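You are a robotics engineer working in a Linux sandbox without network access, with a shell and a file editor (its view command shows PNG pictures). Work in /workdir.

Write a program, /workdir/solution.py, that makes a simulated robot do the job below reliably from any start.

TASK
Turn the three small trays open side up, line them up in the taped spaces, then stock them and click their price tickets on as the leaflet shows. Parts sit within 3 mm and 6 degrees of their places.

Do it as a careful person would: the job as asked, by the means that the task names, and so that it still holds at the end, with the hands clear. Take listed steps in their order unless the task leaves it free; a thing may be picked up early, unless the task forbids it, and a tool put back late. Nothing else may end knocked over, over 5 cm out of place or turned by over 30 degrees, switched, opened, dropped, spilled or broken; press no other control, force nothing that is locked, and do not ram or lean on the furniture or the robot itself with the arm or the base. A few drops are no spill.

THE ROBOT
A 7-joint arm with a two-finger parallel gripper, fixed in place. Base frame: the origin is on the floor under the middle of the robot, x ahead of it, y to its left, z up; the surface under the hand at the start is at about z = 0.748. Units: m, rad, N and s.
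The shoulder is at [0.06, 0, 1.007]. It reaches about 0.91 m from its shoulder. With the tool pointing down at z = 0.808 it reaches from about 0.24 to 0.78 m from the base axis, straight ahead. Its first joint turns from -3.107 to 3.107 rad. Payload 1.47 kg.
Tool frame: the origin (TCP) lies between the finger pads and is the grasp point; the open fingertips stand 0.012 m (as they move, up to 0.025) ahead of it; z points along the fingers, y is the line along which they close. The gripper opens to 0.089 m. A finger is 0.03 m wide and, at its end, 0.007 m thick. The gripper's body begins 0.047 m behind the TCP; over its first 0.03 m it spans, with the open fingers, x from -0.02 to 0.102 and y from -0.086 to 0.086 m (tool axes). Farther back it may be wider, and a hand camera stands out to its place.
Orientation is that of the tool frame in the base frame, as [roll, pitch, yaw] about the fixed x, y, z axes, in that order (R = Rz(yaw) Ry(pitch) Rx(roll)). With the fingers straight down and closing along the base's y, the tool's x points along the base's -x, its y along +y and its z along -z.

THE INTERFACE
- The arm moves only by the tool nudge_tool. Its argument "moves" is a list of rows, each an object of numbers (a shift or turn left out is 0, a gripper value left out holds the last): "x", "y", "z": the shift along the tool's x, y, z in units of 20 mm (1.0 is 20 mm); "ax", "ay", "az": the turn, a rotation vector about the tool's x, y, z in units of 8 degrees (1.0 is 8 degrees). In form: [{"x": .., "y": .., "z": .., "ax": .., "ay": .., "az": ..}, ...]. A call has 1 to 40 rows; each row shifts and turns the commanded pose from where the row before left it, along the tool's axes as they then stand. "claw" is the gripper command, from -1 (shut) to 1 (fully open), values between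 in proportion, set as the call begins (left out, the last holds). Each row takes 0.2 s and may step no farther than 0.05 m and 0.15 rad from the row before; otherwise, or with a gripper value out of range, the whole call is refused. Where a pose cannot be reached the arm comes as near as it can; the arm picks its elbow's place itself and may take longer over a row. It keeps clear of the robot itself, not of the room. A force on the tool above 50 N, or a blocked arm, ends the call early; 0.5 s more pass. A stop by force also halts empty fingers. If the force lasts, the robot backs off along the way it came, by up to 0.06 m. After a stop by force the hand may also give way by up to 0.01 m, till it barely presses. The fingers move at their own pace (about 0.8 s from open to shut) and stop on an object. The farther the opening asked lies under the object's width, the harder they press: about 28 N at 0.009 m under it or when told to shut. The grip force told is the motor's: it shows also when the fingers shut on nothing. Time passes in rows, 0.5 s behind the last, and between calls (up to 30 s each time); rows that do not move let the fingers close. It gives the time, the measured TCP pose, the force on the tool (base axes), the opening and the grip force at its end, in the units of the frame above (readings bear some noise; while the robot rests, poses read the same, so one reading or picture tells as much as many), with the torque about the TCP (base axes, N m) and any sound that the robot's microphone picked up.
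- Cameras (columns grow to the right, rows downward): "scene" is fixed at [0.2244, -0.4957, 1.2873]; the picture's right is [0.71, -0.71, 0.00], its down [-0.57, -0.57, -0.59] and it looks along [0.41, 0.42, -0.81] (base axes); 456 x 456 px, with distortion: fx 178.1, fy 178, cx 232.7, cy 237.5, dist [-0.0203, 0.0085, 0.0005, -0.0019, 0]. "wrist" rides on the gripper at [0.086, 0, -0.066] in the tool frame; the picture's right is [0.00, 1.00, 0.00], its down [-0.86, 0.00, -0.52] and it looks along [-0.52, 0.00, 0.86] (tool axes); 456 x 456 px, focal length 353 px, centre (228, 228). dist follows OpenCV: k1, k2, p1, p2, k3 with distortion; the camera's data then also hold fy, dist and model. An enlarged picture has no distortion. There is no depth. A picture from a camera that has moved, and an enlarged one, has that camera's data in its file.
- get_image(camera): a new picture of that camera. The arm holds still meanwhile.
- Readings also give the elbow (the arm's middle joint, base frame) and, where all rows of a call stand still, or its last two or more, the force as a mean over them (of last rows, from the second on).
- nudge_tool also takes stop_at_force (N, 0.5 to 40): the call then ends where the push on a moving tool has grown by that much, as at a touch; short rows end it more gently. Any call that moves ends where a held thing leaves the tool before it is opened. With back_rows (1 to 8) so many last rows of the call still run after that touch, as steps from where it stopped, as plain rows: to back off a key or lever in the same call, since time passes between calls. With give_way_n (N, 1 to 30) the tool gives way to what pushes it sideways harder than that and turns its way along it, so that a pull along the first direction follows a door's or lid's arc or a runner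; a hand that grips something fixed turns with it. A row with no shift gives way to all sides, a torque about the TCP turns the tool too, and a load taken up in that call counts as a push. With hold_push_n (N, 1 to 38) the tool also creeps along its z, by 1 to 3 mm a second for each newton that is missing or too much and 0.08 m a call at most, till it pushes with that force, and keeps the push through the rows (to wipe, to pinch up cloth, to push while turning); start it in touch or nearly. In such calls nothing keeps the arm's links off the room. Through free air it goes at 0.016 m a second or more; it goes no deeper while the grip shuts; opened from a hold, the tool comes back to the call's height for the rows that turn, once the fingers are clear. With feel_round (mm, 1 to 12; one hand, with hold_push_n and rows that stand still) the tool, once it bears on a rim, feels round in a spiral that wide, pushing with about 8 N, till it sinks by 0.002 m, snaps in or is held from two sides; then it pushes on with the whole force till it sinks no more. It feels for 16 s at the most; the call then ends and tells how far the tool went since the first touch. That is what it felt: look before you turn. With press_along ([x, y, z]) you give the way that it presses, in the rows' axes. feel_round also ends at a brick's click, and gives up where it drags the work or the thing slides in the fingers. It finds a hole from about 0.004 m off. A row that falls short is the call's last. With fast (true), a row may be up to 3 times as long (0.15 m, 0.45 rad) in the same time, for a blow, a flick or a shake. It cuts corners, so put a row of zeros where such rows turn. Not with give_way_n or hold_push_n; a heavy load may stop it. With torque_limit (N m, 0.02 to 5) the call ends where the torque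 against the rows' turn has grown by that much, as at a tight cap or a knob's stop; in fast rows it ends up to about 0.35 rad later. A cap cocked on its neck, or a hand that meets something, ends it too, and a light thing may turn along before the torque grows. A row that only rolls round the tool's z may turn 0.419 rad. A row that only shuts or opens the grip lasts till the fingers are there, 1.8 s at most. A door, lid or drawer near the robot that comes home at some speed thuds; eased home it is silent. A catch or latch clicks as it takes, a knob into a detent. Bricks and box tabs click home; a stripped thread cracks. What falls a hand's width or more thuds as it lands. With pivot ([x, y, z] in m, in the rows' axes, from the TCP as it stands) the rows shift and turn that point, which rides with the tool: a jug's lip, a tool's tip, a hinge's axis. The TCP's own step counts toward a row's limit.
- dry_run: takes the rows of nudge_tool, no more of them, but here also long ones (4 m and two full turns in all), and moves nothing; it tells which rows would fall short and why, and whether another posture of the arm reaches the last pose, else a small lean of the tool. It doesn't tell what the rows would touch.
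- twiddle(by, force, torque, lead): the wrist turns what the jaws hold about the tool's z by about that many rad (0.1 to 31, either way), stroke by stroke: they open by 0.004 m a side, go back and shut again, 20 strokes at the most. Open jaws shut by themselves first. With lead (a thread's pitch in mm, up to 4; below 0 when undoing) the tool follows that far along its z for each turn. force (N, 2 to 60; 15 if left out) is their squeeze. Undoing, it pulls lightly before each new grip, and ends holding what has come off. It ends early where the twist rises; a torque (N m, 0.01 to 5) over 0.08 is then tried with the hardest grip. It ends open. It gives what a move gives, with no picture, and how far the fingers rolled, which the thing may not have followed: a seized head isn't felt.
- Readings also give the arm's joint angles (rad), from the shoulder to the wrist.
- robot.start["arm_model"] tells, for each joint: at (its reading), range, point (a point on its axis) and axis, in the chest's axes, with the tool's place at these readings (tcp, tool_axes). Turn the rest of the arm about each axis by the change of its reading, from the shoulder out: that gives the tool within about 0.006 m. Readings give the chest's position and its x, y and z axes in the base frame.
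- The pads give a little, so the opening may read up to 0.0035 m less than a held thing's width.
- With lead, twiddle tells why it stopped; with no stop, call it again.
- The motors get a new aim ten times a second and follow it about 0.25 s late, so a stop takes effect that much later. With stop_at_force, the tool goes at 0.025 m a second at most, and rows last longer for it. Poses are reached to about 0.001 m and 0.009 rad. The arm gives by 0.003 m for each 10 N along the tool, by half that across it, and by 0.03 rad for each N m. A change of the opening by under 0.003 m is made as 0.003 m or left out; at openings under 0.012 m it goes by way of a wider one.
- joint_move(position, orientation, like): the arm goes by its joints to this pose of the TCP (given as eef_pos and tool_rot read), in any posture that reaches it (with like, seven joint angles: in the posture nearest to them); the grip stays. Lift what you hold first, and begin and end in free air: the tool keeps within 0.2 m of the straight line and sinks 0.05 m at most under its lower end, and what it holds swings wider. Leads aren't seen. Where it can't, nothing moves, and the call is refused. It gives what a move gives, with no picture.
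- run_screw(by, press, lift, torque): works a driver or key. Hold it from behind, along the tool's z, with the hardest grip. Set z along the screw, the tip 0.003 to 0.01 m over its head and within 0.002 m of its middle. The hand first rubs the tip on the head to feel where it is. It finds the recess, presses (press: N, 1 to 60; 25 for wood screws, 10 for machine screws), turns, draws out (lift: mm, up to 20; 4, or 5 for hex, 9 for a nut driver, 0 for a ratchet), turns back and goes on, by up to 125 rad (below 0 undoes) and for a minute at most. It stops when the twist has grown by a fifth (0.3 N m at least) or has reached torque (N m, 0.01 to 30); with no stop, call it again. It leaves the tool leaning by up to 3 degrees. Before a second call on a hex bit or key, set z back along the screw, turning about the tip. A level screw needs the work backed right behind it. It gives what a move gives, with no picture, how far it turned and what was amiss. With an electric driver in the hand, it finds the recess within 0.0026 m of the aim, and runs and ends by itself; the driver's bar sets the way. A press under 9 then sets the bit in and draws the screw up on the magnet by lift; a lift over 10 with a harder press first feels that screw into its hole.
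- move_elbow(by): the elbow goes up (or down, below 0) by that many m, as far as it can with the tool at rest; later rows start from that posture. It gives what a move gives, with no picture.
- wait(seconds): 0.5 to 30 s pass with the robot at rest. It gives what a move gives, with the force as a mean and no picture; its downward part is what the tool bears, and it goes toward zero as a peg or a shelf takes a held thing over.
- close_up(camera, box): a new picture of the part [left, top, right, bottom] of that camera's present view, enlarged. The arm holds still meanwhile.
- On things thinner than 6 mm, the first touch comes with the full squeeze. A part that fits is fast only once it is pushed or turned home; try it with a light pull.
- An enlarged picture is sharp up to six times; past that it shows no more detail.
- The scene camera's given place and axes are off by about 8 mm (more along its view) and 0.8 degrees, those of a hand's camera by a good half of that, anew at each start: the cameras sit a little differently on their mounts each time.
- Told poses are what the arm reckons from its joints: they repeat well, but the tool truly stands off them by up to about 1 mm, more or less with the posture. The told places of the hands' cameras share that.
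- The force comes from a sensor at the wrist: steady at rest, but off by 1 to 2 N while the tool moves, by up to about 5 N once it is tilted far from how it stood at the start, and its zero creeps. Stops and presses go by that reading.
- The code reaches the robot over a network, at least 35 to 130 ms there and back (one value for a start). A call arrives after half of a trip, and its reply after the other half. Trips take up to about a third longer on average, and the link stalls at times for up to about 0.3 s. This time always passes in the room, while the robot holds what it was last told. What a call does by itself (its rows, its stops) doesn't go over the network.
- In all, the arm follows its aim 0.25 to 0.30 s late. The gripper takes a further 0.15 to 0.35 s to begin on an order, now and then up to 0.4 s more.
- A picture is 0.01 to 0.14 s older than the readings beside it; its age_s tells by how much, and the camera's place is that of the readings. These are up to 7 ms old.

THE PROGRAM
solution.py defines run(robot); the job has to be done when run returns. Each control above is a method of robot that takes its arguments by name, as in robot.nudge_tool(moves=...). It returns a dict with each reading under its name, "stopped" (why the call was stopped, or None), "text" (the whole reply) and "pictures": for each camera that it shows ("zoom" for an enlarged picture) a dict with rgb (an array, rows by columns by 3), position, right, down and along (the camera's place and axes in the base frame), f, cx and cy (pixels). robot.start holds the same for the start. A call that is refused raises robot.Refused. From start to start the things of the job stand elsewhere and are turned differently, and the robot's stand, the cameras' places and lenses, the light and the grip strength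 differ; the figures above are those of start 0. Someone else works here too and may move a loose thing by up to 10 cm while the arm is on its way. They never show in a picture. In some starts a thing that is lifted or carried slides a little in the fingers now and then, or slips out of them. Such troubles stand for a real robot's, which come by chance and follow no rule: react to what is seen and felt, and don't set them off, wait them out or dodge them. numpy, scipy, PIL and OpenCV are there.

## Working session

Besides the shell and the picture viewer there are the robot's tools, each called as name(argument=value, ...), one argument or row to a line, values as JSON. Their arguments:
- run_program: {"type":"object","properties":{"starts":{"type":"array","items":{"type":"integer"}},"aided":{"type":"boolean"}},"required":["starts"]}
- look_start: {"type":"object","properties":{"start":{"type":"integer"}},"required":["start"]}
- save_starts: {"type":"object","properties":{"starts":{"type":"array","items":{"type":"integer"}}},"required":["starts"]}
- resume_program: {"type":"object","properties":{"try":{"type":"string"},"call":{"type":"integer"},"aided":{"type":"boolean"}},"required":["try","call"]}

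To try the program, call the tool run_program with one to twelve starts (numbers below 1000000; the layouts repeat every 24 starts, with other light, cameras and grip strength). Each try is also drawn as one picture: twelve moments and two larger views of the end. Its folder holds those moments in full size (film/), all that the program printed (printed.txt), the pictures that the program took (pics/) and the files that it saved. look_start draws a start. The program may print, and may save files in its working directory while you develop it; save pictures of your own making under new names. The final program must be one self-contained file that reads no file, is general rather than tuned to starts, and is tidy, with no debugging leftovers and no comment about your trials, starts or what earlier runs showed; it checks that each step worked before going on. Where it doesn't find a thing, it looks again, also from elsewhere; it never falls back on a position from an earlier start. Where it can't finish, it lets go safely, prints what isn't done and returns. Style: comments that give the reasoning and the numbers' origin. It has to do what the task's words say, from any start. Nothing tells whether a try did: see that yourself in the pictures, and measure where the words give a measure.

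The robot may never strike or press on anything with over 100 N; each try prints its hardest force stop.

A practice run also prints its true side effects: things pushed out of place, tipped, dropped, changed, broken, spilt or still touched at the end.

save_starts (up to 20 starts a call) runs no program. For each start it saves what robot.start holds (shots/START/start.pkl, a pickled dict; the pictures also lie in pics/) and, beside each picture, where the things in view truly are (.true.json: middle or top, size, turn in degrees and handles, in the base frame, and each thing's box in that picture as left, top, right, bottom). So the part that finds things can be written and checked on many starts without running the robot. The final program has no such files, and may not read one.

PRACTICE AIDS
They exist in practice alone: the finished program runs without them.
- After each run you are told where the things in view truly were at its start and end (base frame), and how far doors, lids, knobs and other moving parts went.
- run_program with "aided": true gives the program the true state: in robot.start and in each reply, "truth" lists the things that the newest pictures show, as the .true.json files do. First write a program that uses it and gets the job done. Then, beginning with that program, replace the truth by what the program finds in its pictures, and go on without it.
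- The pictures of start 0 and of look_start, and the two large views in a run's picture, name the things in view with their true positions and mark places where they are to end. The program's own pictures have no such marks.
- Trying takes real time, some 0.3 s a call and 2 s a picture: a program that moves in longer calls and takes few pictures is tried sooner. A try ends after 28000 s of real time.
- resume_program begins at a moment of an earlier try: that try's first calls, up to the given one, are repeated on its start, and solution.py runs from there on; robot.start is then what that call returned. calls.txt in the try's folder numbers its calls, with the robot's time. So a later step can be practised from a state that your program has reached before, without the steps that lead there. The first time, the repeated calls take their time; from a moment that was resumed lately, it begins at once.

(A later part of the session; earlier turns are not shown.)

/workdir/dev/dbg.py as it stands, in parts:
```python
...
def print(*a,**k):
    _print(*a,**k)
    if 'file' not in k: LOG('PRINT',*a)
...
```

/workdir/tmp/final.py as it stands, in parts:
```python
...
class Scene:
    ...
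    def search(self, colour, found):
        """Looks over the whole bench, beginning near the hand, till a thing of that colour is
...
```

```bash
cd /workdir; cat src/i_mishaps.py src/z_run.py
```

```text
# ------------------------------------------- things that are out of reach, in the way or askew

def any_grips(thing):
    """Grips from all sides, for a thing that lies anyhow."""
    if thing.kind == "carton":
        return [grip for quarters in range(4)
                for grip in carton_grips(thing, range(-90, 91, 15), (0, 0.03, -0.03), quarters)]
    grips = [replace(grip, tool=spun(Z * half) @ grip.tool)
             for grip in lying_grips() for half in (0, np.pi)]
    for angle, depth in product(np.arange(0, 360, 20) * DEG, (0.010, 0.003)):
        cost, across, along = 200 * (0.010 - depth), turn(Y * angle) @ Z, turn(X * angle) @ Z
        for height in (0.005, 0.025, 0.042):
            grips += pinch(cost, TICKET_LENGTH, Z * height + depth * across, Y, across)
        for y in (0, 0.025, -0.025):
            for width, height in ((CARD, 0.038), (FOOT_WIDTH, FOOT_HEIGHT / 2)):
                grips += pinch(cost, width, np.array([0, y, height]) + depth * along, X, along)
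    return grips


def set_aside(scene, thing, wanted=lambda goal: True):
    """A move that takes a thing to a free spot as it is, or None. One that is askew is let go
    just over the bench, and falls as it will."""
    if thing.state != "askew":
        grips = (carton_grips(thing) if thing.kind == "carton"
                 else standing_grips() if thing.state == "up" else lying_grips())
        move = plan_move(scene, thing, grips, free_goals(scene, thing, thing.state), wanted)
        if move:
            return move
    under, goals = np.r_[thing.centre[:2], np.vstack(thing.parts())[:, 2].min()], []
    for fall in (0.001, 0.008, 0.016):
        lie = shifted(thing.body, fall * Z - under)
        goals += [replace(goal, cost=goal.cost + 200 * fall)
                  for goal in free_goals(scene, thing, "askew", lie)]
    return plan_move(scene, thing, any_grips(thing), goals, wanted)


def make_room(scene, solid, gap, *but):
    """Sets the nearest loose thing that is within `gap` of a solid down on a free spot. One that is
    wedged in is slid out, or else the next thing has to go: up to a carton's pitch farther, or two
    in a tray."""
    def distance(thing):
        return thing.solid.spacing(solid, 1)

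    for thing in sorted(scene.loose(*but), key=distance):
        if distance(thing) < gap + CARTON_PITCH * (2 if scene.tray_at(thing.place) else 1):
            move = set_aside(scene, thing, lambda goal: distance(goal.thing) > gap + CARTON_PITCH)
            if move:
                carry(scene, move)
            if move or distance(thing) < gap and drag(scene, thing):
                return
    raise Trouble("there is no room for the hand")


def press_and_slide(arm, start, end, force):
    """Presses the fingertips on what is at `start`, and takes it along by their friction."""
    arm.slide(shifted(start, 0.015 * Z))
    if arm.slide(shifted(start, 0.003 * Z), step=0.003, stop_at_force=5):
        raise Trouble("the fingers met something too early")
    depth, free = 0.0, arm.force[2]
    for _ in range(4):      # the arm gives by 0.3 mm for each newton
        depth += min(0.003, 0.0003 * (1.6 * force - arm.force[2] + free))
        arm.slide(shifted(start, -depth * Z), step=0.003)
        LOG('pressed', depth * 1e3, (arm.tool - start)[:3, 3] * 1e3, arm.force)
        if arm.force[2] - free > force:
            break
    else:
        raise Trouble("the fingers found nothing to press on")
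    arm.slide(shifted(end, -depth * Z), step=0.012)
    LOG('dragged', (arm.tool - end)[:3, 3] * 1e3, arm.force)
    arm.slide(shifted(end, 0.07 * Z))


def slides(scene, thing):
    """Ways to slide a thing to where it is nearer or has more room, best first: where the fingers
    press, the way it goes, and how far the hand leans."""
    corners, tray = np.vstack(thing.parts()), scene.tray_at(thing.place)
    around = [other.solid for other in scene.things if other is not thing]
    around = [solid.above(corners[:, 2].min() + 0.004)
              for solid in around + [scene.ground + scene.walls]]
    raised = sum(around, Solid())

    def awkward(solid):
        middle = solid.frames[0, :3, 3]
        radius = np.linalg.norm((middle - scene.arm.model.shoulder)[:2])
        return (30 * max(0, abs(radius - 0.5) - 0.2)
                + 60 * sum(0.025 - solid.spacing(other, 0.025) for other in around)
                + (15 * np.linalg.norm((middle - tray.place)[:2]) if tray else 0))

    # The fingers press on a carton's upper face or on a lying ticket's card.
    if thing.kind == "carton":
        face = flat(*thing.centre[:2], corners[:, 2].max(), yaw_of(thing.frame))
        spots = lattice((0, 0.03, -0.03), (0, 0.010, -0.010), 0)
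    else:
        face, spots = thing.body, lattice(-CARD / 2, (0, 0.02, -0.02), (0.028, 0.040))
    trials = []
    for azimuth, length in product(np.arange(0, 360, 30) * DEG, (0.015, 0.03, 0.05, 0.08)):
        way = length * heading(yaw_of(thing.frame) + azimuth)
        swept = thing.solid.moved([pose(part * way) for part in (0.25, 0.5, 0.75, 1)])
        gain = awkward(thing.solid) - awkward(thing.solid.moved(pose(way))) - 5 * length
        level = all(scene.floor(corner + way) == scene.floor(thing.place) for corner in corners)
        if gain > 0.2 and level and swept.spacing(raised) > min(0.004, thing.solid.spacing(raised)):
            for spot, lean in product(spots.reshape(-1, 3), (0, 15, 30, 40, 50)):
                # A carton that is pulled across tips, unless the fingers press on its rear side.
                across = np.sin(azimuth) * (thing.kind == "carton")
                cost = (lean / 60 + 15 * np.hypot(*spot[:2]) + abs(across) + 60 * across * spot[1]
                        - gain + scene.whim())
                trials.append((cost, apply(face, spot), way, lean * DEG))
    return [trial[1:] for trial in sorted(trials, key=lambda trial: trial[0])]


def drag(scene, thing):
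    """Slides a thing that lies flat under the fingertips, if there is a way."""
    on_long_face = thing.kind == "carton" and np.abs(thing.body[2, 1:3]).max() > np.cos(5 * DEG)
    if not on_long_face and thing.state != "lying":
        return False
    arm, gap, outward = scene.arm, 0.014, scene.outward(thing.place)
    sideways = heading(outward + np.pi / 2)
    for spot, way, lean in slides(scene, thing):
        z = leaned(-Z, outward, -lean)
        lower_edge = np.cross(sideways, z) * FINGER_HALF * (lean > 0)
        start = tool_pose(spot - lower_edge - z * fingertip(gap), -sideways, z)
        path = [shifted(start, by) for by in (0.07 * Z, 0 * Z, way / 2, way, way + 0.07 * Z)]
        postures = scene.posture_for(path, hand(gap), scene.obstacles(thing), 0.002)
        if postures is not None and hand(gap).moved(start).spacing(thing.solid) > -0.002:
            LOG('DRAG', str(thing), 'way', way * 1e3, 'lean', lean / DEG, 'spot', apply(inverse(thing.body), spot) * 1e3)
            scene.travel(path[0], postures[0])
            arm.grip(gap)
            scene.renew(thing, replace(thing, frame=shifted(thing.frame, way), new=True))
            press_and_slide(arm, start, shifted(start, way), 3)
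            scene.look(thing.place + way, 0.35)
            return True
    return False


def part_trays(scene, thing):
    """Gets out a thing that has fallen between the corners of two trays, by sliding the outer one
    50 mm aside; the plate has 90 mm to spare there. The tray's next check lines it up again.
    Gives whether the thing was in such a place."""
    y = apply(inverse(scene.plate), thing.centre)[1]
    colour = "green" if y > 0 else "blue"
    tray, aside = scene.all("tray", colour)[0], scene.space(colour) @ pose(0.05 * np.sign(y) * Y)
    if (abs(abs(y) - SPACE_PITCH / 2) > 0.05 or thing.solid.spacing(tray.solid) > 0.025
            or scene.tray_at(thing.place) or near(tray.frame, aside, 0.025, 10)):
        return False
    shift_tray(scene, tray, aside)
    thing = scene.examine(thing.colour, thing.place, thing)
    move = thing and set_aside(scene, thing)
    if move:
        carry(scene, move)
    return True


def advance(scene, thing, move):
    """Makes the move. If none was found, the thing is slid out, or else a neighbour has to go."""
    if move:
        carry(scene, move)
    elif not drag(scene, thing) and not part_trays(scene, thing):
        make_room(scene, thing.solid, 0.04, thing)


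def right_up(scene, thing):
    """Stands a thing that is askew on a free spot. If the hand can't turn it so far, a ticket is
    laid down, and a carton stood on its end, from where it can be taken by any two sides."""
    grips = any_grips(thing)
    move = plan_move(scene, thing, grips, free_goals(scene, thing, "up"))
    if not move and thing.kind == "ticket":
        move = plan_move(scene, thing, grips, free_goals(scene, thing, "lying"))
    elif not move:
        middle = Z * CARTON[thing.colour][0] / 2
        ends = [pose(middle, turn(Y * side * np.pi / 2)) @ pose(-thing.middle) for side in (1, -1)]
        goals = [goal for lie in ends for goal in free_goals(scene, thing, "askew", lie)]
        can_lay = can_take(scene, carton_grips(thing, (-45, 45), (0.03, -0.03)), thing)
        move = plan_move(scene, thing, grips, goals, can_lay)
    advance(scene, thing, move or set_aside(scene, thing))


def clear_up(scene):
    """Finds what has slipped, and rights all that lies askew, from the top down."""
    lost, scene.taken = scene.taken, None
    if lost:
        for colour in SPACES:       # it may have knocked a tray aside
            see_tray(scene, colour)
        scene.search(lost.colour, lambda: lost.kind not in scene.missing(lost.colour))
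    for _ in range(6):
        scene.make_sure([thing for thing in scene.loose() if thing.new])
        askew = [thing for thing in scene.loose() if thing.state == "askew"]
        if not askew:
            return
        right_up(scene, max(askew, key=lambda thing: thing.centre[2]))
    raise Trouble("something stays askew")
# ------------------------------------------------------------------------------------- the job

TRIES = 10      # for a step, with no move made in between; three times as many in all


def steps(scene):
    """The job's steps in their order: what each is to do, and the function that does it. The outer
    trays make room first, and the middle one is turned first."""
    listed = [("find the plate", scene.get_bearings), ("look over the bench", scene.survey)]
    for words, step, colours in (
            ("slide the tray for the {} cartons up to the studs", stage_tray,
             ("green", "blue", "yellow")),
            ("turn the tray for the {} cartons", turn_tray, ("yellow", "green", "blue")),
            ("line up the tray for the {} cartons", line_up_tray, SPACES),
            ("stock the {} cartons", stock_tray, SPACES),
            ("click the {} ticket on", fit_ticket, SPACES),
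            ("check the {} cartons and their tray", partial(stock_tray, allowed=0.002), SPACES)):
        listed += [(words.format(colour), partial(step, scene, colour)) for colour in colours]
    return listed


def attempt(scene, words, step):
    """Gives whether the step got done. A picture with too little in it may make a fit raise an
    error; that is met like any other trouble, by backing off and looking again."""
    for _ in range(3 * TRIES):
        try:
            LOG('STEP', words)
            step()
            scene.failures, scene.botched = 0, []
            return True
        except (Trouble, ValueError, IndexError, cv2.error) as trouble:
            print(f"Trying to {words}: {trouble}.")
            scene.failures += 1
            scene.back_off()
            if scene.failures == TRIES:
                break
    return False


def run(robot):
    scene = Scene(Arm(robot))
    left = steps(scene)
    while left and attempt(scene, *left[0]):
        left.pop(0)
    print("Not done: " + "; ".join(words for words, _ in left) + "." if left else "All done.")
```

```bash
cd /workdir; cat src/d_scene.py
```

```text
# --------------------------------------------------------------------------------- the scene

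def viewpoint(target, toward, distance, side):
    """The tool's pose with the camera at `distance` from the target, in the direction `toward`,
    and standing out from the hand toward `side`."""
    up = unit(side - toward * (side @ toward))
    z = np.sin(CAMERA_TILT) * up - np.cos(CAMERA_TILT) * toward
    T = tool_pose(target + distance * toward, np.cross(up, toward), z)
    return T @ pose(-CAMERA)


def leaned(direction, azimuth, angle):
    return turn(np.cross(Z, heading(azimuth)) * angle) @ direction


def over(point, frame, middle, half):
    """Whether a point is over a rectangle that has its middle on the frame's x axis."""
    return (np.abs(apply(inverse(frame), point)[:2] - (middle, 0)) < half).all()


# The usual ways to rest, each with the turn about the frame's z that tells it from the others.
RESTS = {"carton": [("up", 0)], "ticket": [("up", 0), ("lying", 0), ("lying", np.pi)]}


class Scene:
    """What is known of the bench, and how the hand gets about over it and looks at it."""

    def __init__(self, arm):
        self.arm, self.things = arm, []
        self.gain, self.mount = np.ones(3), np.zeros(6)
        self.plate = self.leaflet = None
        self.clicked = set()        # the colours of the tickets that have held against a pull
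        self.surveyed = False       # things that turn up after that may have fallen anyhow
        self.taken = None           # what has been picked up and not put down
        self.strays = []            # the colours and places that the last picture left unexplained
        self.failures, self.rng = 0, np.random.default_rng(0)
        self.botched = []           # the tool's poses at which taking or putting has just failed
        # Until the plate is found, the hand keeps over everything that may stand on the bench.
        self.ground = Solid.of(((0.2, -1, 0), (1.2, 1, PLATE_TOP + 0.08)))
        self.walls = Solid.of(((0.66, -1, 0), (1.2, 1, PLATE_TOP + 0.27)))
        shoulder = arm.model.shoulder
        self.column = Solid.of((shoulder - (0.07, 0.07, 0.4), shoulder + 0.07))

    # What stands where

    def solids(self, *but):
        return sum((thing.solid for thing in self.things if thing not in but), Solid())

    def obstacles(self, *but):
        return self.ground + self.walls + self.column + self.solids(*but)

    def stock(self):
        """The room that the trays' cartons take up, or will."""
        (a, b, _), solid = TRAY_RIM, Solid()
        for tray in self.all("tray"):
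            top = TRAY_FLOOR + CARTON[tray.colour][2]
            solid += Solid.of(((-a, -b, 0), (a, b, top))).moved(tray.frame)
        return solid

    def all(self, kind, colour=None):
        return [thing for thing in self.things
                if thing.kind == kind and colour in (None, thing.colour)]

    def loose(self, *but):
        return [thing for thing in self.things if thing.kind != "tray" and thing not in but]

    def missing(self, colour):
        """The kinds of which not all of that colour are known."""
        return [kind for kind in NUMBER if len(self.all(kind, colour)) < NUMBER[kind]]

    def renew(self, old, new):
        self.things = [thing for thing in self.things + [new] if thing not in (old, None)]
        return new

    def space(self, colour):
        return self.plate @ pose(Y * SPACES[colour] * SPACE_PITCH)

    def outward(self, point):
        """The azimuth of a point as seen from the shoulder."""
        x, y, _ = point - self.arm.model.shoulder
        return np.arctan2(y, x)

    def tray_at(self, point):
        return next((tray for tray in self.all("tray")
                     if over(point, tray.frame, 0, TRAY_RIM[:2])), None)

    def inside(self, tray):
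        return [thing for thing in self.loose() if tray and self.tray_at(thing.place) is tray]

    def floor(self, point):
        """The height of what a thing at this point rests on; None where nothing can rest."""
        if self.tray_at(point) and self.tray_at(point).state == "up":
            return self.plate[2, 3] + TRAY_FLOOR
        if over(point, self.plate, PLATE_MIDDLE, PLATE_HALF):
            return self.plate[2, 3]
        if self.leaflet is not None and over(point, self.leaflet, 0.2, (0.195, LEAFLET_HALF)):
            return None
        on_bench = over(point, self.plate, np.mean(BENCH_X), (np.ptp(BENCH_X) / 2, BENCH_Y))
        return self.plate[2, 3] - PLATE_THICK if on_bench else None

    # Getting about

    def whim(self):
        """Added to the costs of choices, so that what has just failed is tried in another way."""
        return 0.5 * self.failures * self.rng.random()

    def clearance(self, postures, body, obstacles):
        """The least gap to the obstacles that the arm, with `body` in its tool frame, leaves."""
        model = self.arm.model
        return min(body.moved(model.forward(postures)[0]).spacing(obstacles),
                   model.links(postures).spacing(self.ground + self.walls + self.solids()))

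    def routes(self, start, goal, body, *but, straight=False):
        """Clear ways from one posture to another, each a list of postures with the joints moving
        evenly in between. The `straight` ways keep the TCP over the line between the ends, and so
        over the bench. Where the direct way isn't clear, the arm is first drawn in and up, and at
        last also swung away from the wall."""
        model, obstacles = self.arm.model, self.obstacles(*but)
        margin = min(0.012, self.clearance([start, goal], body, obstacles) - 0.001)

        def clear(stops):
            legs = (np.linspace(a, b, 3 + int(np.abs(b - a).max() / 0.04))
                    for a, b in zip([start] + stops, stops))
            return all(self.clearance(leg, body, obstacles) > margin for leg in legs)

        def drawn_in(q, part, swing):
            return q + part * np.array([-swing * q[0], -0.55 - q[1], -q[2], 1.9 - q[3], 0, 0, 0])

        for rise in (0, 0.03, 0.07, 0.12) if straight else ():
            even = np.linspace(start, goal, 3 + int(np.abs(goal - start).max() / 0.35))
            poses = model.forward(even)[0]
            poses[:, :3, 3] = np.linspace(poses[0, :3, 3], poses[-1, :3, 3], len(even)) + rise * Z
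            postures, arrived = model.solve(poses[1:-1], even[1:-1])
            if arrived.all() and all(map(model.in_reach, poses[1:-1])) and clear([*postures, goal]):
                yield [*postures, goal]
        detours = sorted(product((0, 0.12, 0.3, 0.6, 1), repeat=2), key=sum)
        for swing, parts in product((0, 0.7), detours):
            stops = [drawn_in(q, part, swing) for q, part in zip((start, goal), parts) if part]
            if clear([*stops, goal]):
                yield [*stops, goal]

    def travel(self, T, posture, load=None):
        """Takes the tool, and a load in its frame, to a pose. No joint turns by more than 1.2 rad
        in one call, so that the robot has no reason to choose another way than the checked one.
        A load goes straight, and in steps of 60 mm, which are slow: should it slip, it isn't flung
        off the bench."""
        arm = self.arm
        body = hand(max(arm.opening, round(arm.gap, 3))) + (load or Solid())
        stops = next(self.routes(arm.posture, posture, body, straight=bool(load)), None)
        if stops is None:
            raise Trouble("no clear way there")
        postures = []
        for a, b in zip([arm.posture] + stops, stops):
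            length = apart(*arm.model.forward([a, b])[0]) if load else 0
            count = 1 + int(max(np.abs(b - a).max() / 1.2, length / 0.06))
            postures += list(np.linspace(a, b, count + 1)[1:])
        for stop, q in zip([*arm.model.forward(postures)[0][:-1], T], postures):
            arm.swing(stop, q)

    def postures_along(self, path, near=None):
        """Postures along a path of tool poses; None if the arm can't follow it. They are sought
        from either end: close to the robot, the path's end may need the elbow swung aside."""
        model, obstacles = self.arm.model, self.ground + self.walls + self.solids()
        for way in (1, -1):
            for start in model.postures(path[::way][0], self.arm.posture if near is None else near):
                postures = model.follow(start, path[::way])
                if postures is not None and model.links(postures).spacing(obstacles) > 0.005:
                    return postures[::way]
        return None

    def posture_for(self, path, body, obstacles, margin):
        """The same, if `body` (in the tool frame) also keeps a margin to the obstacles."""
        if all(map(self.arm.model.in_reach, path)) and body.moved(path).spacing(obstacles) > margin:
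            return self.postures_along(path)
        return None

    def back_off(self):
        """After trouble: sets down what the hand may hold, opens a little, and rises."""
        arm = self.arm
        for _ in range(3):
            try:
                arm.call(arm.robot.wait, seconds=0.5)
                if arm.holding:
                    height = arm.aim[2, 3] - PLATE_TOP + PLATE_THICK
                    low, bench = (shifted(arm.aim, -Z * max(0, height - left)) for left in (0.2, 0))
                    arm.slide(low, pressing=True)
                    arm.slide(bench, step=0.003, stop_at_force=4, pressing=True)
                    arm.grip(min(OPEN, arm.gap + 0.008))
                back = arm.aim @ pose(-0.02 * Z)
                arm.slide(back, shifted(back @ pose(-0.02 * Z), 0.06 * Z), step=0.01, pressing=True)
                return
            except Trouble as trouble:
                if arm.short and not arm.holding:       # it is as high as it reaches
                    return
                print(f"While backing off: {trouble}.")

    # Looking

    def snap(self):
        """A picture from where the hand is."""
        screen = fingers(round(self.arm.gap, 3)).moved(self.arm.tool)
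        return View(self.arm.picture(), screen, self.gain, self.mount)

    def go_look(self, target, distance, toward=Z, side=None):
        """Takes the camera to see the target from a direction, or as nearly so as the arm can.
        The sides lie 10 degrees off the plate's edges: pixel rows along an edge make it step.
        With the elbow bent by over 2.55 rad the hand would come too near the arm itself."""
        arm, outward = self.arm, self.outward(target)
        sides = np.radians(range(10, 360, 40)) if side is None else side + np.radians([0, 20, -20])
        present, trials = yaw_of(arm.tool), []
        for lean, azimuth, farther in product(range(-40, 41, 10), sides, (0, 0.06)):
            cost = (abs(lean) / 10 + farther * 20 + 0.15 * abs(wrap(azimuth - present))
                    + 0.3 * abs(wrap(azimuth - (outward if side is None else side))) + self.whim())
            trials.append((cost, lean * DEG, distance + farther, heading(azimuth)))
        trials.sort(key=lambda trial: trial[0])
        obstacles = self.obstacles()
        for steeper, (_, lean, *rest) in product((0, 1, 10), trials):
            T = viewpoint(target, leaned(unit(toward + steeper * Z), outward, lean), *rest)
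            postures = self.posture_for([T], hand(OPEN), obstacles, 0.02)
            if (postures is not None and postures[0, 3] < 2.55
                    and any(self.routes(arm.posture, postures[0], hand(OPEN)))):
                arm.grip(OPEN)
                return self.travel(T, postures[0])
        raise Trouble("no place to look from")

    def view(self, target, distance, toward=Z):
        self.go_look(target, distance, toward)
        return self.snap()

    def look(self, target, distance, toward=Z):
        self.notice(self.view(target, distance, toward))

    def in_plain_sight(self, point, view):
        """What stands in a tray shows well only from above that tray."""
        tray = self.tray_at(point)
        return not tray or np.linalg.norm((view.eye - tray.place)[:2]) < 0.08

    def notice(self, view):
        """Brings the cartons and tickets up to date with a picture. Those that it shows well are
        fitted anew. One that no longer fits is kept only if its colour is still there and nothing
        explains that better: a lamp's sheen can hide half of a carton."""
        doubtful = []
        for thing in self.loose():
            others = self.obstacles(thing)
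            if self.in_plain_sight(thing.place, view) and cover(thing, view, others)[0] > 0.75:
                fit = refine(thing, [view], others, reaches=(0.004, 0.0015, 0.001))
                coloured = cover(fit, view, others)[1]
                sure = fit.quality > 0.85 and coloured > 0.3
                self.renew(thing, oriented(fit, [view]) if sure else None)
                if not sure and coloured > (0.3 if fit.quality > 0.6 else 0.7):
                    doubtful.append(fit if fit.quality > 0.6 else replace(thing, quality=0.6))
        self.strays = []
        for colour in SPACES:
            self.discover(view, colour)
        for thing in doubtful:
            rivals = [other for other in self.loose()
                      if other.colour == thing.colour and other.solid.spacing(thing.solid) < -0.003]
            if all(other.quality < thing.quality for other in rivals):
                self.things = [other for other in self.things if other not in rivals] + [thing]

    def discover(self, view, colour):
        """Adds the things behind the patches of a colour that no known thing explains."""
        pixel = view.pixel(view.on_level(view.centre, PLATE_TOP))
        unknown = np.ones(view.clear.shape, np.uint8)
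        for thing in self.all("carton", colour) + self.all("ticket", colour):
            if cover(thing, view, Solid())[1] > 0.3:
                unknown &= 1 - view.draw(thing.parts())
        for _ in range(10):
            # Opening by 12 mm drops the tape, and the fringes left round known things.
            evidence = view.patches[colour] * unknown
            left = np.uint8(evidence * view.clear > 0.5)
            left = cv2.morphologyEx(left, cv2.MORPH_OPEN, disc(0.006 / pixel))
            count, labels, stats, middles = cv2.connectedComponentsWithStats(left)
            i = 1 + stats[1:, 4].argmax() if count > 1 else 0
            if not i or stats[i, 4] * pixel ** 2 < 0.0009:      # a tray's sticker is 6 cm2
                return
            patch, others = np.uint8(labels == i), self.solids()
            middle = view.on_level(middles[i], PLATE_TOP + 0.02)
            level = self.floor(middle)
            if level is not None and self.in_plain_sight(middle, view):
                place = view.on_level(middles[i], level + 0.02) - 0.02 * Z
                reach = max(0.025, stats[i, 2:4].max() * pixel / 2 - 0.02)
                evidence *= cv2.dilate(patch, disc(0.020 / pixel))
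                thing = identify(colour, place, reach, view, evidence, others)
                if thing and explains(thing, patch, view, others):
                    self.things.append(replace(oriented(thing, [view]), new=self.surveyed))
                    patch = view.draw(thing.parts())
                else:
                    self.strays.append((colour, middle))
            unknown &= 1 - patch

    def examine(self, colour, place, guess=None, reach=0.028):
        """Looks at a place from above and from the sides, and makes out the thing of that colour
        within `reach` and how it lies. It is first taken to be the `guess`, resting as usual."""
        def from_sides(*degrees):
            return [self.view(place, 0.28, leaned(Z, yaw + side * DEG, 28 * DEG))
                    for side in degrees]

        yaw = yaw_of(guess.frame if guess else self.plate)
        views = [self.view(place, 0.28), *from_sides(0, 180)]
        others, fits = self.obstacles(guess), []
        if guess and guess.state != "askew":
            fits = [refine(replace(guess, state=state, frame=guess.frame @ spun(Z * half)),
                           views, others) for state, half in RESTS[guess.kind]]
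        elif guess:
            fits = [refine(guess, views, others, level=False)]
        best = max(fits, key=lambda fit: fit.quality, default=None)
        LOG('examine', colour, guess and guess.kind, [round(f.quality, 2) for f in fits], apply(inverse(self.plate), place) * 1e3)
        if not best or best.quality < 0.85:
            views += from_sides(90, -90)
            self.renew(guess, None)
            fits = [refine(fit, views, others, level=fit.state != "askew") for fit in fits]
            fits += self.tumbled(colour, place, reach, views)
            # A free pose fits anything a little better than a resting one does.
            best = max(fits, key=lambda fit: fit.quality - 0.1 * (fit.state == "askew"),
                       default=None)
        self.renew(guess, None)
        KEEP(self, views, colour, place, guess)
        if not best or best.quality < 0.6:
            return None
        if best.kind == "carton":
            if best.state == "askew":       # its ends tell which side is its top
                views += [self.view(best.centre, 0.28, unit(Z + 0.6 * end * best.body[:3, 0]))
                          for end in (1, -1)]
            quarters = quarter_turns(best, views, others)
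            if quarters:
                rolled = best.body @ about(best.middle, X * quarters * np.pi / 2)
                best = replace(best, state="askew", frame=rolled)
                best = refine(best, views, others, level=False)
        best = oriented(self.at_rest(best, views, others), views)
        LOG('examined', str(best), best.state, best.quality, apply(inverse(self.plate), best.place) * 1e3, 'z', best.body[:3, 2], 'x', best.body[:3, 0])
        SHOW(self, views, [best], 'exam')
        return self.renew(None, replace(best, new=False))

    def make_sure(self, things):
        """Examines those that one picture from above doesn't settle."""
        for thing in things:
            if thing.new or thing.quality < 0.8:
                self.examine(thing.colour, thing.place, thing)

    def tumbled(self, colour, place, reach, views):
        """Fits, in any pose, of the things of that colour that aren't known to be elsewhere."""
        known = sum((thing.solid for thing in self.loose() if thing.colour == colour), Solid())
        others, found = self.obstacles(), []
        middle = thickest(views, place, reach, colour, known, others)
        lines = [fan(view, middle, colour, known, others) for view in views]
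        for kind in self.missing(colour) or NUMBER:
            thing = Thing(kind, colour, "askew", pose(middle), among=known)
            found += tumble(thing, lines, others, self.rng)[:5]
        enough = max(0.4, max(score for score, _ in found) - 0.1)
        fits = [refine(thing, views, others, level=False)
                for score, thing in found if score > enough]
        LOG('tumbled', [(t.kind[0], round(float(s), 2)) for s, t in found], [round(f.quality, 2) for f in fits])
        # The boxes for a tray's corner stand out from the true wall by up to 7 mm.
        return [fit for fit in fits if fit.solid.spacing(others) > -0.010]

    def at_rest(self, thing, views, others):
        """A thing that was fitted as askew, in its usual state if it is in one."""
        for state, half in RESTS[thing.kind] if thing.state == "askew" else ():
            frame = thing.body @ spun(Z * half) @ inverse(LAID if state == "lying" else np.eye(4))
            (x, y, z), level = frame[:3, 3], self.floor(frame[:3, 3])
            if frame[2, 2] > np.cos(10 * DEG) and level is not None and abs(z - level) < 0.006:
                resting = replace(thing, state=state, frame=flat(x, y, level, yaw_of(frame)))
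                fit = refine(resting, views, others)
                if fit.quality > thing.quality - 0.12:
                    return fit
        return thing

    def survey(self):
        """Looks over the strip behind the plate from end to end, and beside the plate's ends."""
        start = np.sign(apply(inverse(self.plate), self.arm.tool[:3, 3])[1]) or 1
        for y in start * np.linspace(0.5, -0.5, 6):
            self.look(apply(self.plate, (0.20 - 0.06 * (abs(y) > 0.4), y, 0)), 0.42)
        self.surveyed = True

    def search(self, colour, found):
        """Looks over the whole bench, beginning near the hand, till a thing of that colour is
        `found`; the second time at a slant, which moves a lamp's sheen. On cartons of its own
        colour a thing doesn't show from above, so their tray is examined from the sides."""
        start = self.arm.tool[:3, 3]
        places = apply(self.plate, lattice((0, 0.19, 0.36), np.arange(-2, 3) * SPACE_PITCH, 0))
        places = sorted(places.reshape(-1, 3), key=lambda at: np.linalg.norm((at - start)[:2]))
        tried = []
        for toward, place in product((Z, leaned(Z, 1.0, -10 * DEG)), places):
            if found():
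                break
            self.look(place, 0.42, toward)
            stock = set(self.inside(self.tray_at(place))) & set(self.all("carton", colour))
            if stock and not found():
                self.examine(colour, place + 0.04 * Z, reach=0.13)
            for stray in [stray for shade, stray in self.strays if shade == colour]:
                if not found() and all(np.linalg.norm(stray - other) > 0.02 for other in tried):
                    tried.append(stray)
                    self.examine(colour, stray)
        return found()

    def get_bearings(self):
        """Finds the plate, the camera's mount, the leaflet and the trays."""
        arm, shots = self.arm, []

        def shoot(target, distance, side, lean=0):
            self.go_look(target, distance, leaned(Z, side * DEG, lean * DEG), side * DEG)
            shots.append((arm.picture(), arm.tool))

        def views():
            return [View(picture, fingers(OPEN).moved(tool), self.gain, self.mount)
                    for picture, tool in shots]

        for x in (0.53, 0.42, 0.60):
            for y, side in ((0.25, 12), (0, -8), (-0.25, -12)):
                shoot(np.array([x, y, PLATE_TOP]), 0.53, side)
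            self.gain = white_balance([picture for picture, _ in shots])
            score, plate = find_plate(views())
            if score > 0.6:     # a plate scores 0.9 to 1.4
                break
        else:
            raise Trouble("the plate isn't to be seen")
        overviews = len(shots)
        self.furnish(plate)
        self.walls += Solid.of(((-0.2, -0.6, 0), (0.3, 0.6, 0.08)),
                               ((0.24, -0.6, 0), (0.5, 0.6, 0.27))).moved(plate)
        # Views with the camera on all sides of the hand tell its mount from the plate's place.
        for distance in (0.30, 0.36):
            for y, side, lean in ((-0.119, -110, -10), (-0.119, -20, 31), (0, 35, 10),
                                  (0.119, 20, 31), (0.119, 110, -10)):
                shoot(apply(plate, (0.02, y, 0)), distance, side, lean)
            self.plate, self.mount, miss = calibrate(views(), plate, shots[0][1])
            if miss < 0.4:      # a good fit misses by 0.2 px
                break
        else:
            raise Trouble("the tape can't be made out")
        for x in (0.26, 0.34):
            for y in (0.2, -0.2):
                shoot(apply(self.plate, (x, y, 0)), 0.42, 8, -8)
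            self.leaflet = find_leaflet(views(), self.plate)
            if self.leaflet is not None:
                break
        self.furnish(self.plate)
        for colour in SPACES:
            middle = self.space(colour)[:3, 3]
            near = sorted(views()[:overviews], key=lambda view: np.linalg.norm(view.eye - middle))
            tray = find_tray(near[:2], middle, 0.1)
            self.things.append(replace(tray or Thing("tray", colour, "down", self.space(colour)),
                                       colour=colour))

    def furnish(self, plate):
        """Sets up the fixed obstacles: bench, plate and studs; wall and leaflet."""
        (a, b), low = PLATE_HALF, -PLATE_THICK
        spans = [((BENCH_X[0], -1, low - 0.1), (1, 1, low)),
                 ((PLATE_MIDDLE - a, -b, low), (PLATE_MIDDLE + a, b, 0))]
        spans += [((STUD_X - 0.003, k * SPACE_PITCH + y - 0.003, 0),
                   (STUD_X + 0.003, k * SPACE_PITCH + y + 0.003, STUD_HEIGHT))
                  for k in SPACES.values() for y in (-0.025, 0.025)]
        self.ground = Solid.of(*spans).moved(plate)
        self.walls = Solid.of(((-0.4, BENCH_Y, low), (1, 1, 1))).moved(plate)
        if self.leaflet is not None:    # all that lies behind its face, with 3 mm to spare
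            half = LEAFLET_HALF + 0.003
            sheet = Solid.of(((-0.003, -half, 0), (0.2, half, LEAFLET_LENGTH)))
            self.walls += sheet.moved(self.leaflet @ spun(Y * LEAFLET_LEAN))
```

```bash
cd /workdir; grep -H " feel " runs/*/log.txt | python -c "
import sys,re
import numpy as np
v=[]
for l in sys.stdin:
    m=re.search(r'feel \[([^\]]*)\]',l)
    z=float(m.group(1).split()[2]); v.append(z)
    if z>9: print(l[:120].rstrip())
print(len(v), np.histogram(v,[0,6,8,9,12,16,20,30,50]))
"; grep -n -E "PRINT|feel|MOVE ticket" runs/070_start67/log.txt | cut -c1-200
```

```text
runs/056_start26/log.txt:[840 t1175 cpu63] feel [ 0.  -8.1 14.9] [0.  0.2 0.8]
runs/057_start36/log.txt:[1112 t1614 cpu96] feel [-0.5 -8.3 24.7] [ 0.  -0.9  0.4]
runs/057_start37/log.txt:[1328 t1861 cpu112] feel [ 0.1  8.2 24.1] [ 0.4 -0.7 -0.1]
runs/057_start39/log.txt:[765 t1110 cpu76] feel [ 0.8 -8.2 19.9] [ 0.   0.3 -0.4]
runs/065_start40/log.txt:[1598 t2336 cpu92] feel [-0.3  8.1 14.8] [-0.3 -0.9  0.4]
runs/065_start48/log.txt:[1135 t1651 cpu71] feel [ 0.  -8.8 14.7] [-0.2 -1.5  0.9]
runs/065_start54/log.txt:[1260 t1785 cpu92] feel [ 0.2  7.8 13.7] [-0.2  0.4  0.2]
runs/070_start45/log.txt:[1025 t1386 cpu67] feel [-0.4  8.4 24.9] [-0.3 -0.2 -0.1]
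runs/070_start67/log.txt:[906 t1301 cpu49] feel [0.3 8.2 9.2] [-0.5  0.2 -0.4]
runs/070_start72/log.txt:[1119 t1494 cpu66] feel [ 0.1 -8.4 12. ] [0.3 0.4 2. ]
runs/070_start76/log.txt:[1151 t1616 cpu67] feel [ 0.7  7.7 11.2] [0.4 0.  1.1]
runs/070_start77/log.txt:[876 t1284 cpu55] feel [ 0.5 -8.3 11.2] [0.5 0.3 1. ]
runs/070_start77/log.txt:[1021 t1476 cpu59] feel [ 0.1  8.3 15.7] [0.1 0.1 0.2]
runs/070_start78/log.txt:[692 t978 cpu52] feel [-0.1 -6.5 27.4] [0.9 1.6 1.3]
129 (array([ 0, 82, 33,  3,  6,  1,  4,  0]), array([ 0,  6,  8,  9, 12, 16, 20, 30, 50]))
175:[660 t969 cpu43] MOVE ticket green lying -> lying cost 3.19 grip 1.05 tilt 30.0 30.0 open 83.0 88.7 rooms 0.8 0.18 from [ 251.2 -338.4  -16. ] to [170. -40. -16.]
182:[698 t1023 cpu44] MOVE ticket green lying -> up cost 6.29 grip 1.38 tilt 28.0 59.31 open 88.7 88.7 rooms 3.05 0.22 from [171.3 -41.5 -16. ] to [170. -40. -16.]
189:[732 t1074 cpu45] MOVE ticket green up -> up cost 2.47 grip 0.0 tilt 0.0 0.0 open 28.0 28.0 rooms 1.11 1.35 from [170.5 -40.7 -16. ] to [-125.  238.    0.]
193:[750 t1100 cpu45] feel [ 0.5 -7.9  8.5] [-0.2 -0.5  0.3]
215:[798 t1152 cpu47] MOVE ticket yellow lying -> lying cost 3.66 grip 1.57 tilt 45.0 45.0 open 88.7 88.7 rooms 0.21 0.33 from [ 178.3 -493.2  -16. ] to [ 170. -120.  -16.]
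222:[838 t1208 cpu48] MOVE ticket yellow lying -> up cost 6.4 grip 0.88 tilt 36.0 65.31 open 88.7 88.7 rooms 0.76 0.36 from [ 171.  -119.6  -16. ] to [-110. -510.  -16.]
229:[878 t1264 cpu49] MOVE ticket yellow up -> up cost 2.71 grip 0.0 tilt 0.0 0.0 open 28.0 28.0 rooms 1.22 1.49 from [-109.7 -510.3  -16. ] to [-125.    0.    0.]
233:[906 t1301 cpu49] feel [0.3 8.2 9.2] [-0.5  0.2 -0.4]
247:[947 t1348 cpu50] PRINT Trying to click the yellow ticket on: the yellow ticket has slid in the fingers.
253:[975 t1384 cpu51] MOVE ticket yellow up -> up cost 7.51 grip 0.26 tilt 0.0 0.0 open 28.0 28.0 rooms 3.2 3.57 from [-109.3 -510.4  -16. ] to [-125.    0.    0.]
257:[985 t1400 cpu51] PRINT Trying to click the yellow ticket on: stopped in row 5: the held thing left the tool; the commanded pose is now the measured one.
278:[1326 t1845 cpu71] PRINT Trying to click the yellow ticket on: the yellow ticket isn't to be found.
284:[1476 t2037 cpu79] PRINT Trying to click the yellow ticket on: the yellow ticket isn't to be found.
292:[1626 t2224 cpu88] MOVE ticket yellow up -> up cost 8.73 grip 0.69 tilt 0.0 0.0 open 28.0 28.0 rooms 3.26 3.57 from [-108.5 -509.6  -16. ] to [-125.    0.    0.]
298:[1637 t2242 cpu88] PRINT Trying to click the yellow ticket on: the held thing left the tool; the commanded pose is now the measured one.
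311:[1952 t2649 cpu103] PRINT Trying to click the yellow ticket on: the yellow ticket isn't to be found.
317:[2108 t2849 cpu111] PRINT Trying to click the yellow ticket on: the yellow ticket isn't to be found.
328:[2285 t3087 cpu128] MOVE ticket yellow up -> up cost 7.42 grip 0.27 tilt 0.0 0.0 open 28.0 28.0 rooms 3.2 3.53 from [-106.1 -477.7  -16. ] to [-125.    0.    0.]
332:[2309 t3124 cpu128] feel [-0.1 -8.4  8.2] [ 0.6  0.5 -0.9]
358:[2367 t3186 cpu134] MOVE ticket blue lying -> lying cost 9.13 grip 4.57 tilt 46.1 46.1 open 33.0 33.0 rooms 1.65 1.52 from [ 244.3 -416.   -16. ] to [170. -40. -16.]
365:[2406 t3244 cpu136] MOVE ticket blue lying -> up cost 3.55 grip 1.38 tilt 28.0 59.31 open 88.7 88.7 rooms 0.33 0.21 from [170.2 -39.7 -16. ] to [170. -40. -16.]
372:[2439 t3293 cpu137] MOVE ticket blue up -> up cost 2.21 grip 0.0 tilt 0.0 0.0 open 28.0 28.0 rooms 1.12 1.1 from [170.2 -41.  -16. ] to [-125. -238.    0.]
376:[2456 t3319 cpu137] feel [ 0.2 -8.3  8.1] [0.1 0.6 0.2]
403:[2504 t3375 cpu138] PRINT All done.
```

```bash
cd /workdir; for r in "057_start36 1112" "057_start37 1328" "070_start45 1025" "057_start39 765" "070_start77 1021"; do set -- $r; echo == $1; grep -A14 "^\[$2 .* feel" runs/$1/log.txt | cut -c1-150; grep -E "^($(($2-1))|$2|$(($2+1))|$(($2+2))) " runs/$1/trace.txt | cut -c1-190; done
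```

```text
== 057_start36
[1112 t1614 cpu96] feel [-0.5 -8.3 24.7] [ 0.  -0.9  0.4]
[1115 t1618 cpu96] press [0.9 0.5 5.6] [ 0.4  1.  -0.1] None
[1116 t1619 cpu96] press [0.6 1.4 4.3] [ 0.9  3.1 -0.3] None
[1117 t1620 cpu96] press [0.1 1.4 2.2] [0.2 2.5 0.4] None
[1118 t1620 cpu96] press [0.2 1.3 0.9] [ 0.7  0.9 -0.7] None
[1119 t1621 cpu96] press [0.3 1.4 0.7] [ 0.1 -0.4  2.2] None
[1120 t1622 cpu96] press [0.9 1.8 0.6] [-1.  -1.6  7.4] None
[1121 t1623 cpu96] press [0.9 1.8 0.5] [-1.7 -0.9  8.9] None
[1122 t1623 cpu96] press [0.9 2.  0.5] [-1.8 -3.2 13.2] None
[1123 t1624 cpu96] press [0.8 2.1 0.5] [-1.5 -2.2 14.8] None
[1124 t1625 cpu96] press [0.9 2.1 0.4] [-2.1 -2.8 17.1] None
[1125 t1626 cpu96] press [0.9 2.3 0.3] [-3.8 -3.9 21.8] None
[1126 t1626 cpu96] SOUND ['snap']
[1126 t1626 cpu96] press [ 0.3  1.7 -0.6] [-4.9 -4.  22.9] snap
[1128 t1629 cpu96] pull [ 0.3  1.7 -0.6] [-0.1  0.   0. ] [ 2.3  1.7 -4.6] None
1111 t1612.5 nudge [324.2 224.5 815.2] F[ 0.5 -0.7 -0.8] gap 3.8 25.9 q[ 0.7 -0.1  0.   2.7  0.   0.6  2.3] 3 
1112 t1613.6 nudge [324.  224.4 815.1] F[ 0.  -0.9  0.4] gap 3.8 25.5 q[ 0.7 -0.1  0.   2.7  0.   0.6  2.3] 12 stopped in row 3: the force on the tool changed by as much a
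1113 t1614.8 nudge [324.3 232.4 853.2] F[ 0.7 -0.2 -0.5] gap 3.8 24.6 q[ 0.7 -0.2  0.   2.6  0.   0.7  2.3] 3 
1114 t1616.8 nudge [325.4 232.8 818.8] F[ 0.6 -0.6 -0.6] gap 3.8 25.9 q[ 0.7 -0.1  0.   2.7 -0.   0.6  2.3] 7 
== 057_start37
[1328 t1861 cpu112] feel [ 0.1  8.2 24.1] [ 0.4 -0.7 -0.1]
[1331 t1866 cpu112] press [-0.5  0.3  5.3] [ 0.1 -0.1 -1.1] None
[1332 t1866 cpu112] press [-0.4  0.2  4.2] [ 0.1 -0.2 -0.9] None
[1333 t1867 cpu112] press [-0.4  0.2  3.1] [ 0.1 -0.1 -0.8] None
[1334 t1868 cpu112] press [-0.4  0.1  1.1] [ 0.1  0.1 -1.1] None
[1335 t1869 cpu112] press [-0.1 -0.1  0.7] [-0.2  0.6  1.7] None
[1336 t1870 cpu112] press [-0.1 -0.2  0.6] [-1.   1.5  4.4] None
[1337 t1870 cpu112] press [ 0.1 -0.3  0.6] [-2.5  3.2 10.2] None
[1338 t1871 cpu112] press [ 0.1 -0.3  0.3] [-1.7  3.  11.2] None
[1339 t1872 cpu112] press [ 0.3 -0.2  0.3] [-4.3  2.9 16.3] None
[1340 t1873 cpu112] press [ 0.3 -0.1  0.2] [-3.6  2.6 17.9] None
[1341 t1873 cpu112] SOUND ['snap']
[1341 t1873 cpu112] press [-0.4  0.4 -0.5] [-2.7  4.8 20.3] snap
[1343 t1876 cpu112] pull [-0.4  0.5 -0.5] [0. 0. 0.] [ 2.8 -3.  -9. ] None
[1344 t1876 cpu112] put tool [ 274.8 -242.4  807. ] err [ 0.  -0.1  0. ] F [ 0.4 -0.2 -0.9] gap 3.9
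1327 t1860.1 nudge [ 275.  -233.8  815.3] F[ 0.2 -0.1 -1.1] gap 3.9 25.7 q[-0.7 -0.2 -0.1  2.8 -0.   0.6 -2.4] 3 
1328 t1861.2 nudge [ 275.3 -234.6  814.5] F[ 0.4 -0.7 -0.1] gap 3.9 25.5 q[-0.7 -0.2 -0.1  2.8 -0.   0.6 -2.4] 12 stopped in row 3: the force on the tool changed by as much a
1329 t1862.4 nudge [ 274.4 -243.   852.8] F[ 0.3 -0.3 -1.1] gap 3.9 25.2 q[-0.7 -0.3 -0.1  2.7 -0.   0.7 -2.4] 3 
1330 t1864.4 nudge [ 275.3 -242.9  817.9] F[ 0.  -0.2 -0.6] gap 3.9 25.8 q[-0.7 -0.2 -0.1  2.7 -0.   0.6 -2.4] 7 
== 070_start45
[1025 t1386 cpu67] feel [-0.4  8.4 24.9] [-0.3 -0.2 -0.1]
[1028 t1391 cpu67] press [ 0.6 -0.1  5.1] [-0.3 -0.3  0. ] None
[1029 t1392 cpu67] press [ 0.7 -0.3  4.6] [-0.4 -1.2  1.7] None
[1030 t1392 cpu67] press [ 0.2 -0.4  2.3] [-0.6 -1.1 -0.1] None
[1031 t1393 cpu67] press [ 0.1 -0.3  1.1] [-0.6 -0.6 -0.1] None
[1032 t1394 cpu67] press [ 0.2 -0.4  0.6] [-1.1 -0.9  2.6] None
[1033 t1395 cpu67] press [ 0.5 -0.4  0.6] [-3.8 -2.1  9.4] None
[1034 t1396 cpu67] press [ 0.5 -0.2  0.6] [-2.9 -3.7 10.9] None
[1035 t1396 cpu67] press [ 0.5 -0.4  0.6] [-3.5 -1.8 13. ] None
[1036 t1397 cpu67] press [ 0.6 -0.4  0.5] [-5.7 -2.2 18.1] None
[1037 t1398 cpu67] press [ 0.5 -0.3  0.4] [-5.2 -4.  20.6] None
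[1038 t1399 cpu67] SOUND ['snap']
[1038 t1399 cpu67] press [ 0.2 -0.8 -0.6] [-7.  -2.5 23.2] snap
[1040 t1401 cpu67] pull [ 0.2 -0.9 -0.6] [0. 0. 0.] [ 0.3  2.5 -4.1] None
[1041 t1402 cpu67] put tool [275.4  82.8 807.7] err [0. 0. 0.] F [-2.4  1.5  1.4] gap 4.0
1024 t1385.5 nudge [274.9  92.2 815.2] F[-0.2 -0.5  0.2] gap 4.0 26.1 q[ 0.4 -0.6  0.   3.   0.   0.7 -1.2] 3 
1025 t1386.5 nudge [274.8  92.1 815.3] F[-0.3 -0.2 -0.1] gap 4.0 25.2 q[ 0.4 -0.6  0.   3.   0.   0.7 -1.2] 12 stopped in row 2: the force on the tool changed by as much a
1026 t1387.7 nudge [275.3  83.4 853.4] F[-0.3 -0.4  0. ] gap 4.0 25.4 q[ 0.4 -0.7 -0.   3.   0.   0.9 -1.2] 3 
1027 t1389.7 nudge [275.6  83.4 819.3] F[-0.3 -0.7  0. ] gap 4.0 26.2 q[ 0.4 -0.6 -0.   3.1 -0.   0.7 -1.2] 7 
== 057_start39
[765 t1110 cpu76] feel [ 0.8 -8.2 19.9] [ 0.   0.3 -0.4]
[768 t1114 cpu76] press [-0.4  0.2  5.7] [ 0.1  0.5 -0.4] None
[769 t1115 cpu76] press [-0.5 -0.3  4.4] [ 0.1  0.3 -0.8] None
[770 t1116 cpu76] press [-1.  -0.4  2.4] [ 0.5 -2.3 -0.5] None
[771 t1117 cpu76] press [-1.1 -0.5  0.9] [ 0.3 -0.4 -0.6] None
[772 t1118 cpu76] press [-0.9 -0.5  0.4] [-0.6 -0.5  3. ] None
[773 t1118 cpu76] press [-0.8 -0.5  0.4] [-1.4 -1.3  5.4] None
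[774 t1119 cpu76] press [-0.4 -0.3  0.4] [-3.2 -2.8 10.6] None
[775 t1120 cpu76] press [-0.4 -0.3  0.4] [-2.1 -3.5 12.5] None
[776 t1121 cpu76] press [-0.3 -0.4  0.3] [-4.3 -2.6 17.4] None
[777 t1122 cpu76] press [-0.3 -0.4  0.3] [-3.4 -3.3 19.1] None
[778 t1122 cpu76] SOUND ['snap']
[778 t1122 cpu76] press [-0.7 -1.  -0.6] [-4.2 -4.1 22.8] snap
[780 t1124 cpu76] pull [-0.7 -1.  -0.6] [0.  0.  0.1] [ 2.6  2.  -5.4] None
[781 t1125 cpu76] put tool [274.6 182.6 803.2] err [0.  0.  0.1] F [ 0.8  0.4 -0.4] gap 4.1
764 t1108.6 nudge [275.6 174.9 815.3] F[ 0.   0.7 -0.6] gap 4.1 24.8 q[ 0.6 -0.4  0.   2.9  0.   0.6  2.2] 3 
765 t1110.2 nudge [276.1 175.4 810.7] F[ 0.   0.3 -0.4] gap 4.1 24.6 q[ 0.6 -0.4  0.   2.9  0.   0.6  2.2] 12 stopped in row 5: the force on the tool changed by as much a
766 t1111.3 nudge [275.  183.7 848.7] F[-0.1  0.6 -0.5] gap 4.1 25.0 q[ 0.6 -0.5  0.1  2.9  0.   0.8  2.2] 3 
767 t1113.3 nudge [274.5 183.8 814.7] F[ 0.1  0.7 -0.3] gap 4.1 24.4 q[ 0.6 -0.4  0.1  2.9  0.   0.6  2.2] 7 
== 070_start77
[1021 t1476 cpu59] feel [ 0.1  8.3 15.7] [0.1 0.1 0.2]
[1024 t1481 cpu59] press [ 0.  -0.8  5.4] [0.4 0.6 0. ] None
[1025 t1482 cpu59] press [ 0.  -0.5  4.9] [0.3 2.  2. ] None
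[1026 t1483 cpu59] press [0.2 0.1 2.7] [0.7 1.3 0.3] None
[1027 t1483 cpu59] press [0.4 0.  1.6] [1.3 1.7 0.3] None
[1028 t1484 cpu59] press [0.5 0.2 0.8] [0.1 2.  3.5] None
[1029 t1485 cpu59] press [0.8 0.3 0.6] [-0.9  3.1  6.1] None
[1030 t1486 cpu59] press [0.9 0.4 0.5] [-1.8  3.3 10.9] None
[1031 t1487 cpu59] press [1.  0.3 0.4] [-2.8  4.1 13.6] None
[1032 t1488 cpu59] press [1.  0.4 0.4] [-2.3  3.5 15.4] None
[1033 t1489 cpu59] SOUND ['snap']
[1033 t1489 cpu59] press [ 0.9  1.  -0.6] [-4.1  6.4 21.2] snap
[1035 t1491 cpu59] pull [ 0.9  1.  -0.6] [0. 0. 0.] [ 4.  -1.5 -7.5] None
[1036 t1492 cpu59] put tool [ 275.  -153.7  797.5] err [0. 0. 0.] F [0.6 0.7 0.3] gap 4.1
[1052 t1509 cpu60] examine yellow ticket [1.0, 0.43, 0.4] [-124.7    0.8    0. ]
1020 t1474.2 nudge [ 274.  -146.2  814.3] F[0.1 0.7 0. ] gap 4.1 25.2 q[-0.6 -0.4  0.   3.   0.   0.6 -2.2] 3 
1021 t1476.3 nudge [ 274.2 -146.4  805.1] F[0.1 0.1 0.2] gap 4.1 26.0 q[-0.6 -0.4  0.   3.   0.   0.6 -2.2] 12 stopped in row 7: the force on the tool changed by as much a
1022 t1477.4 nudge [ 273.6 -154.6  843.4] F[ 0.6  0.5 -0.3] gap 4.1 25.7 q[-0.6 -0.5 -0.   2.9 -0.   0.8 -2.2] 2 
1023 t1479.5 nudge [ 274.2 -155.   808.9] F[0.1 1.  0.2] gap 4.1 25.6 q[-0.6 -0.4 -0.   3.  -0.   0.6 -2.2] 7 
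```

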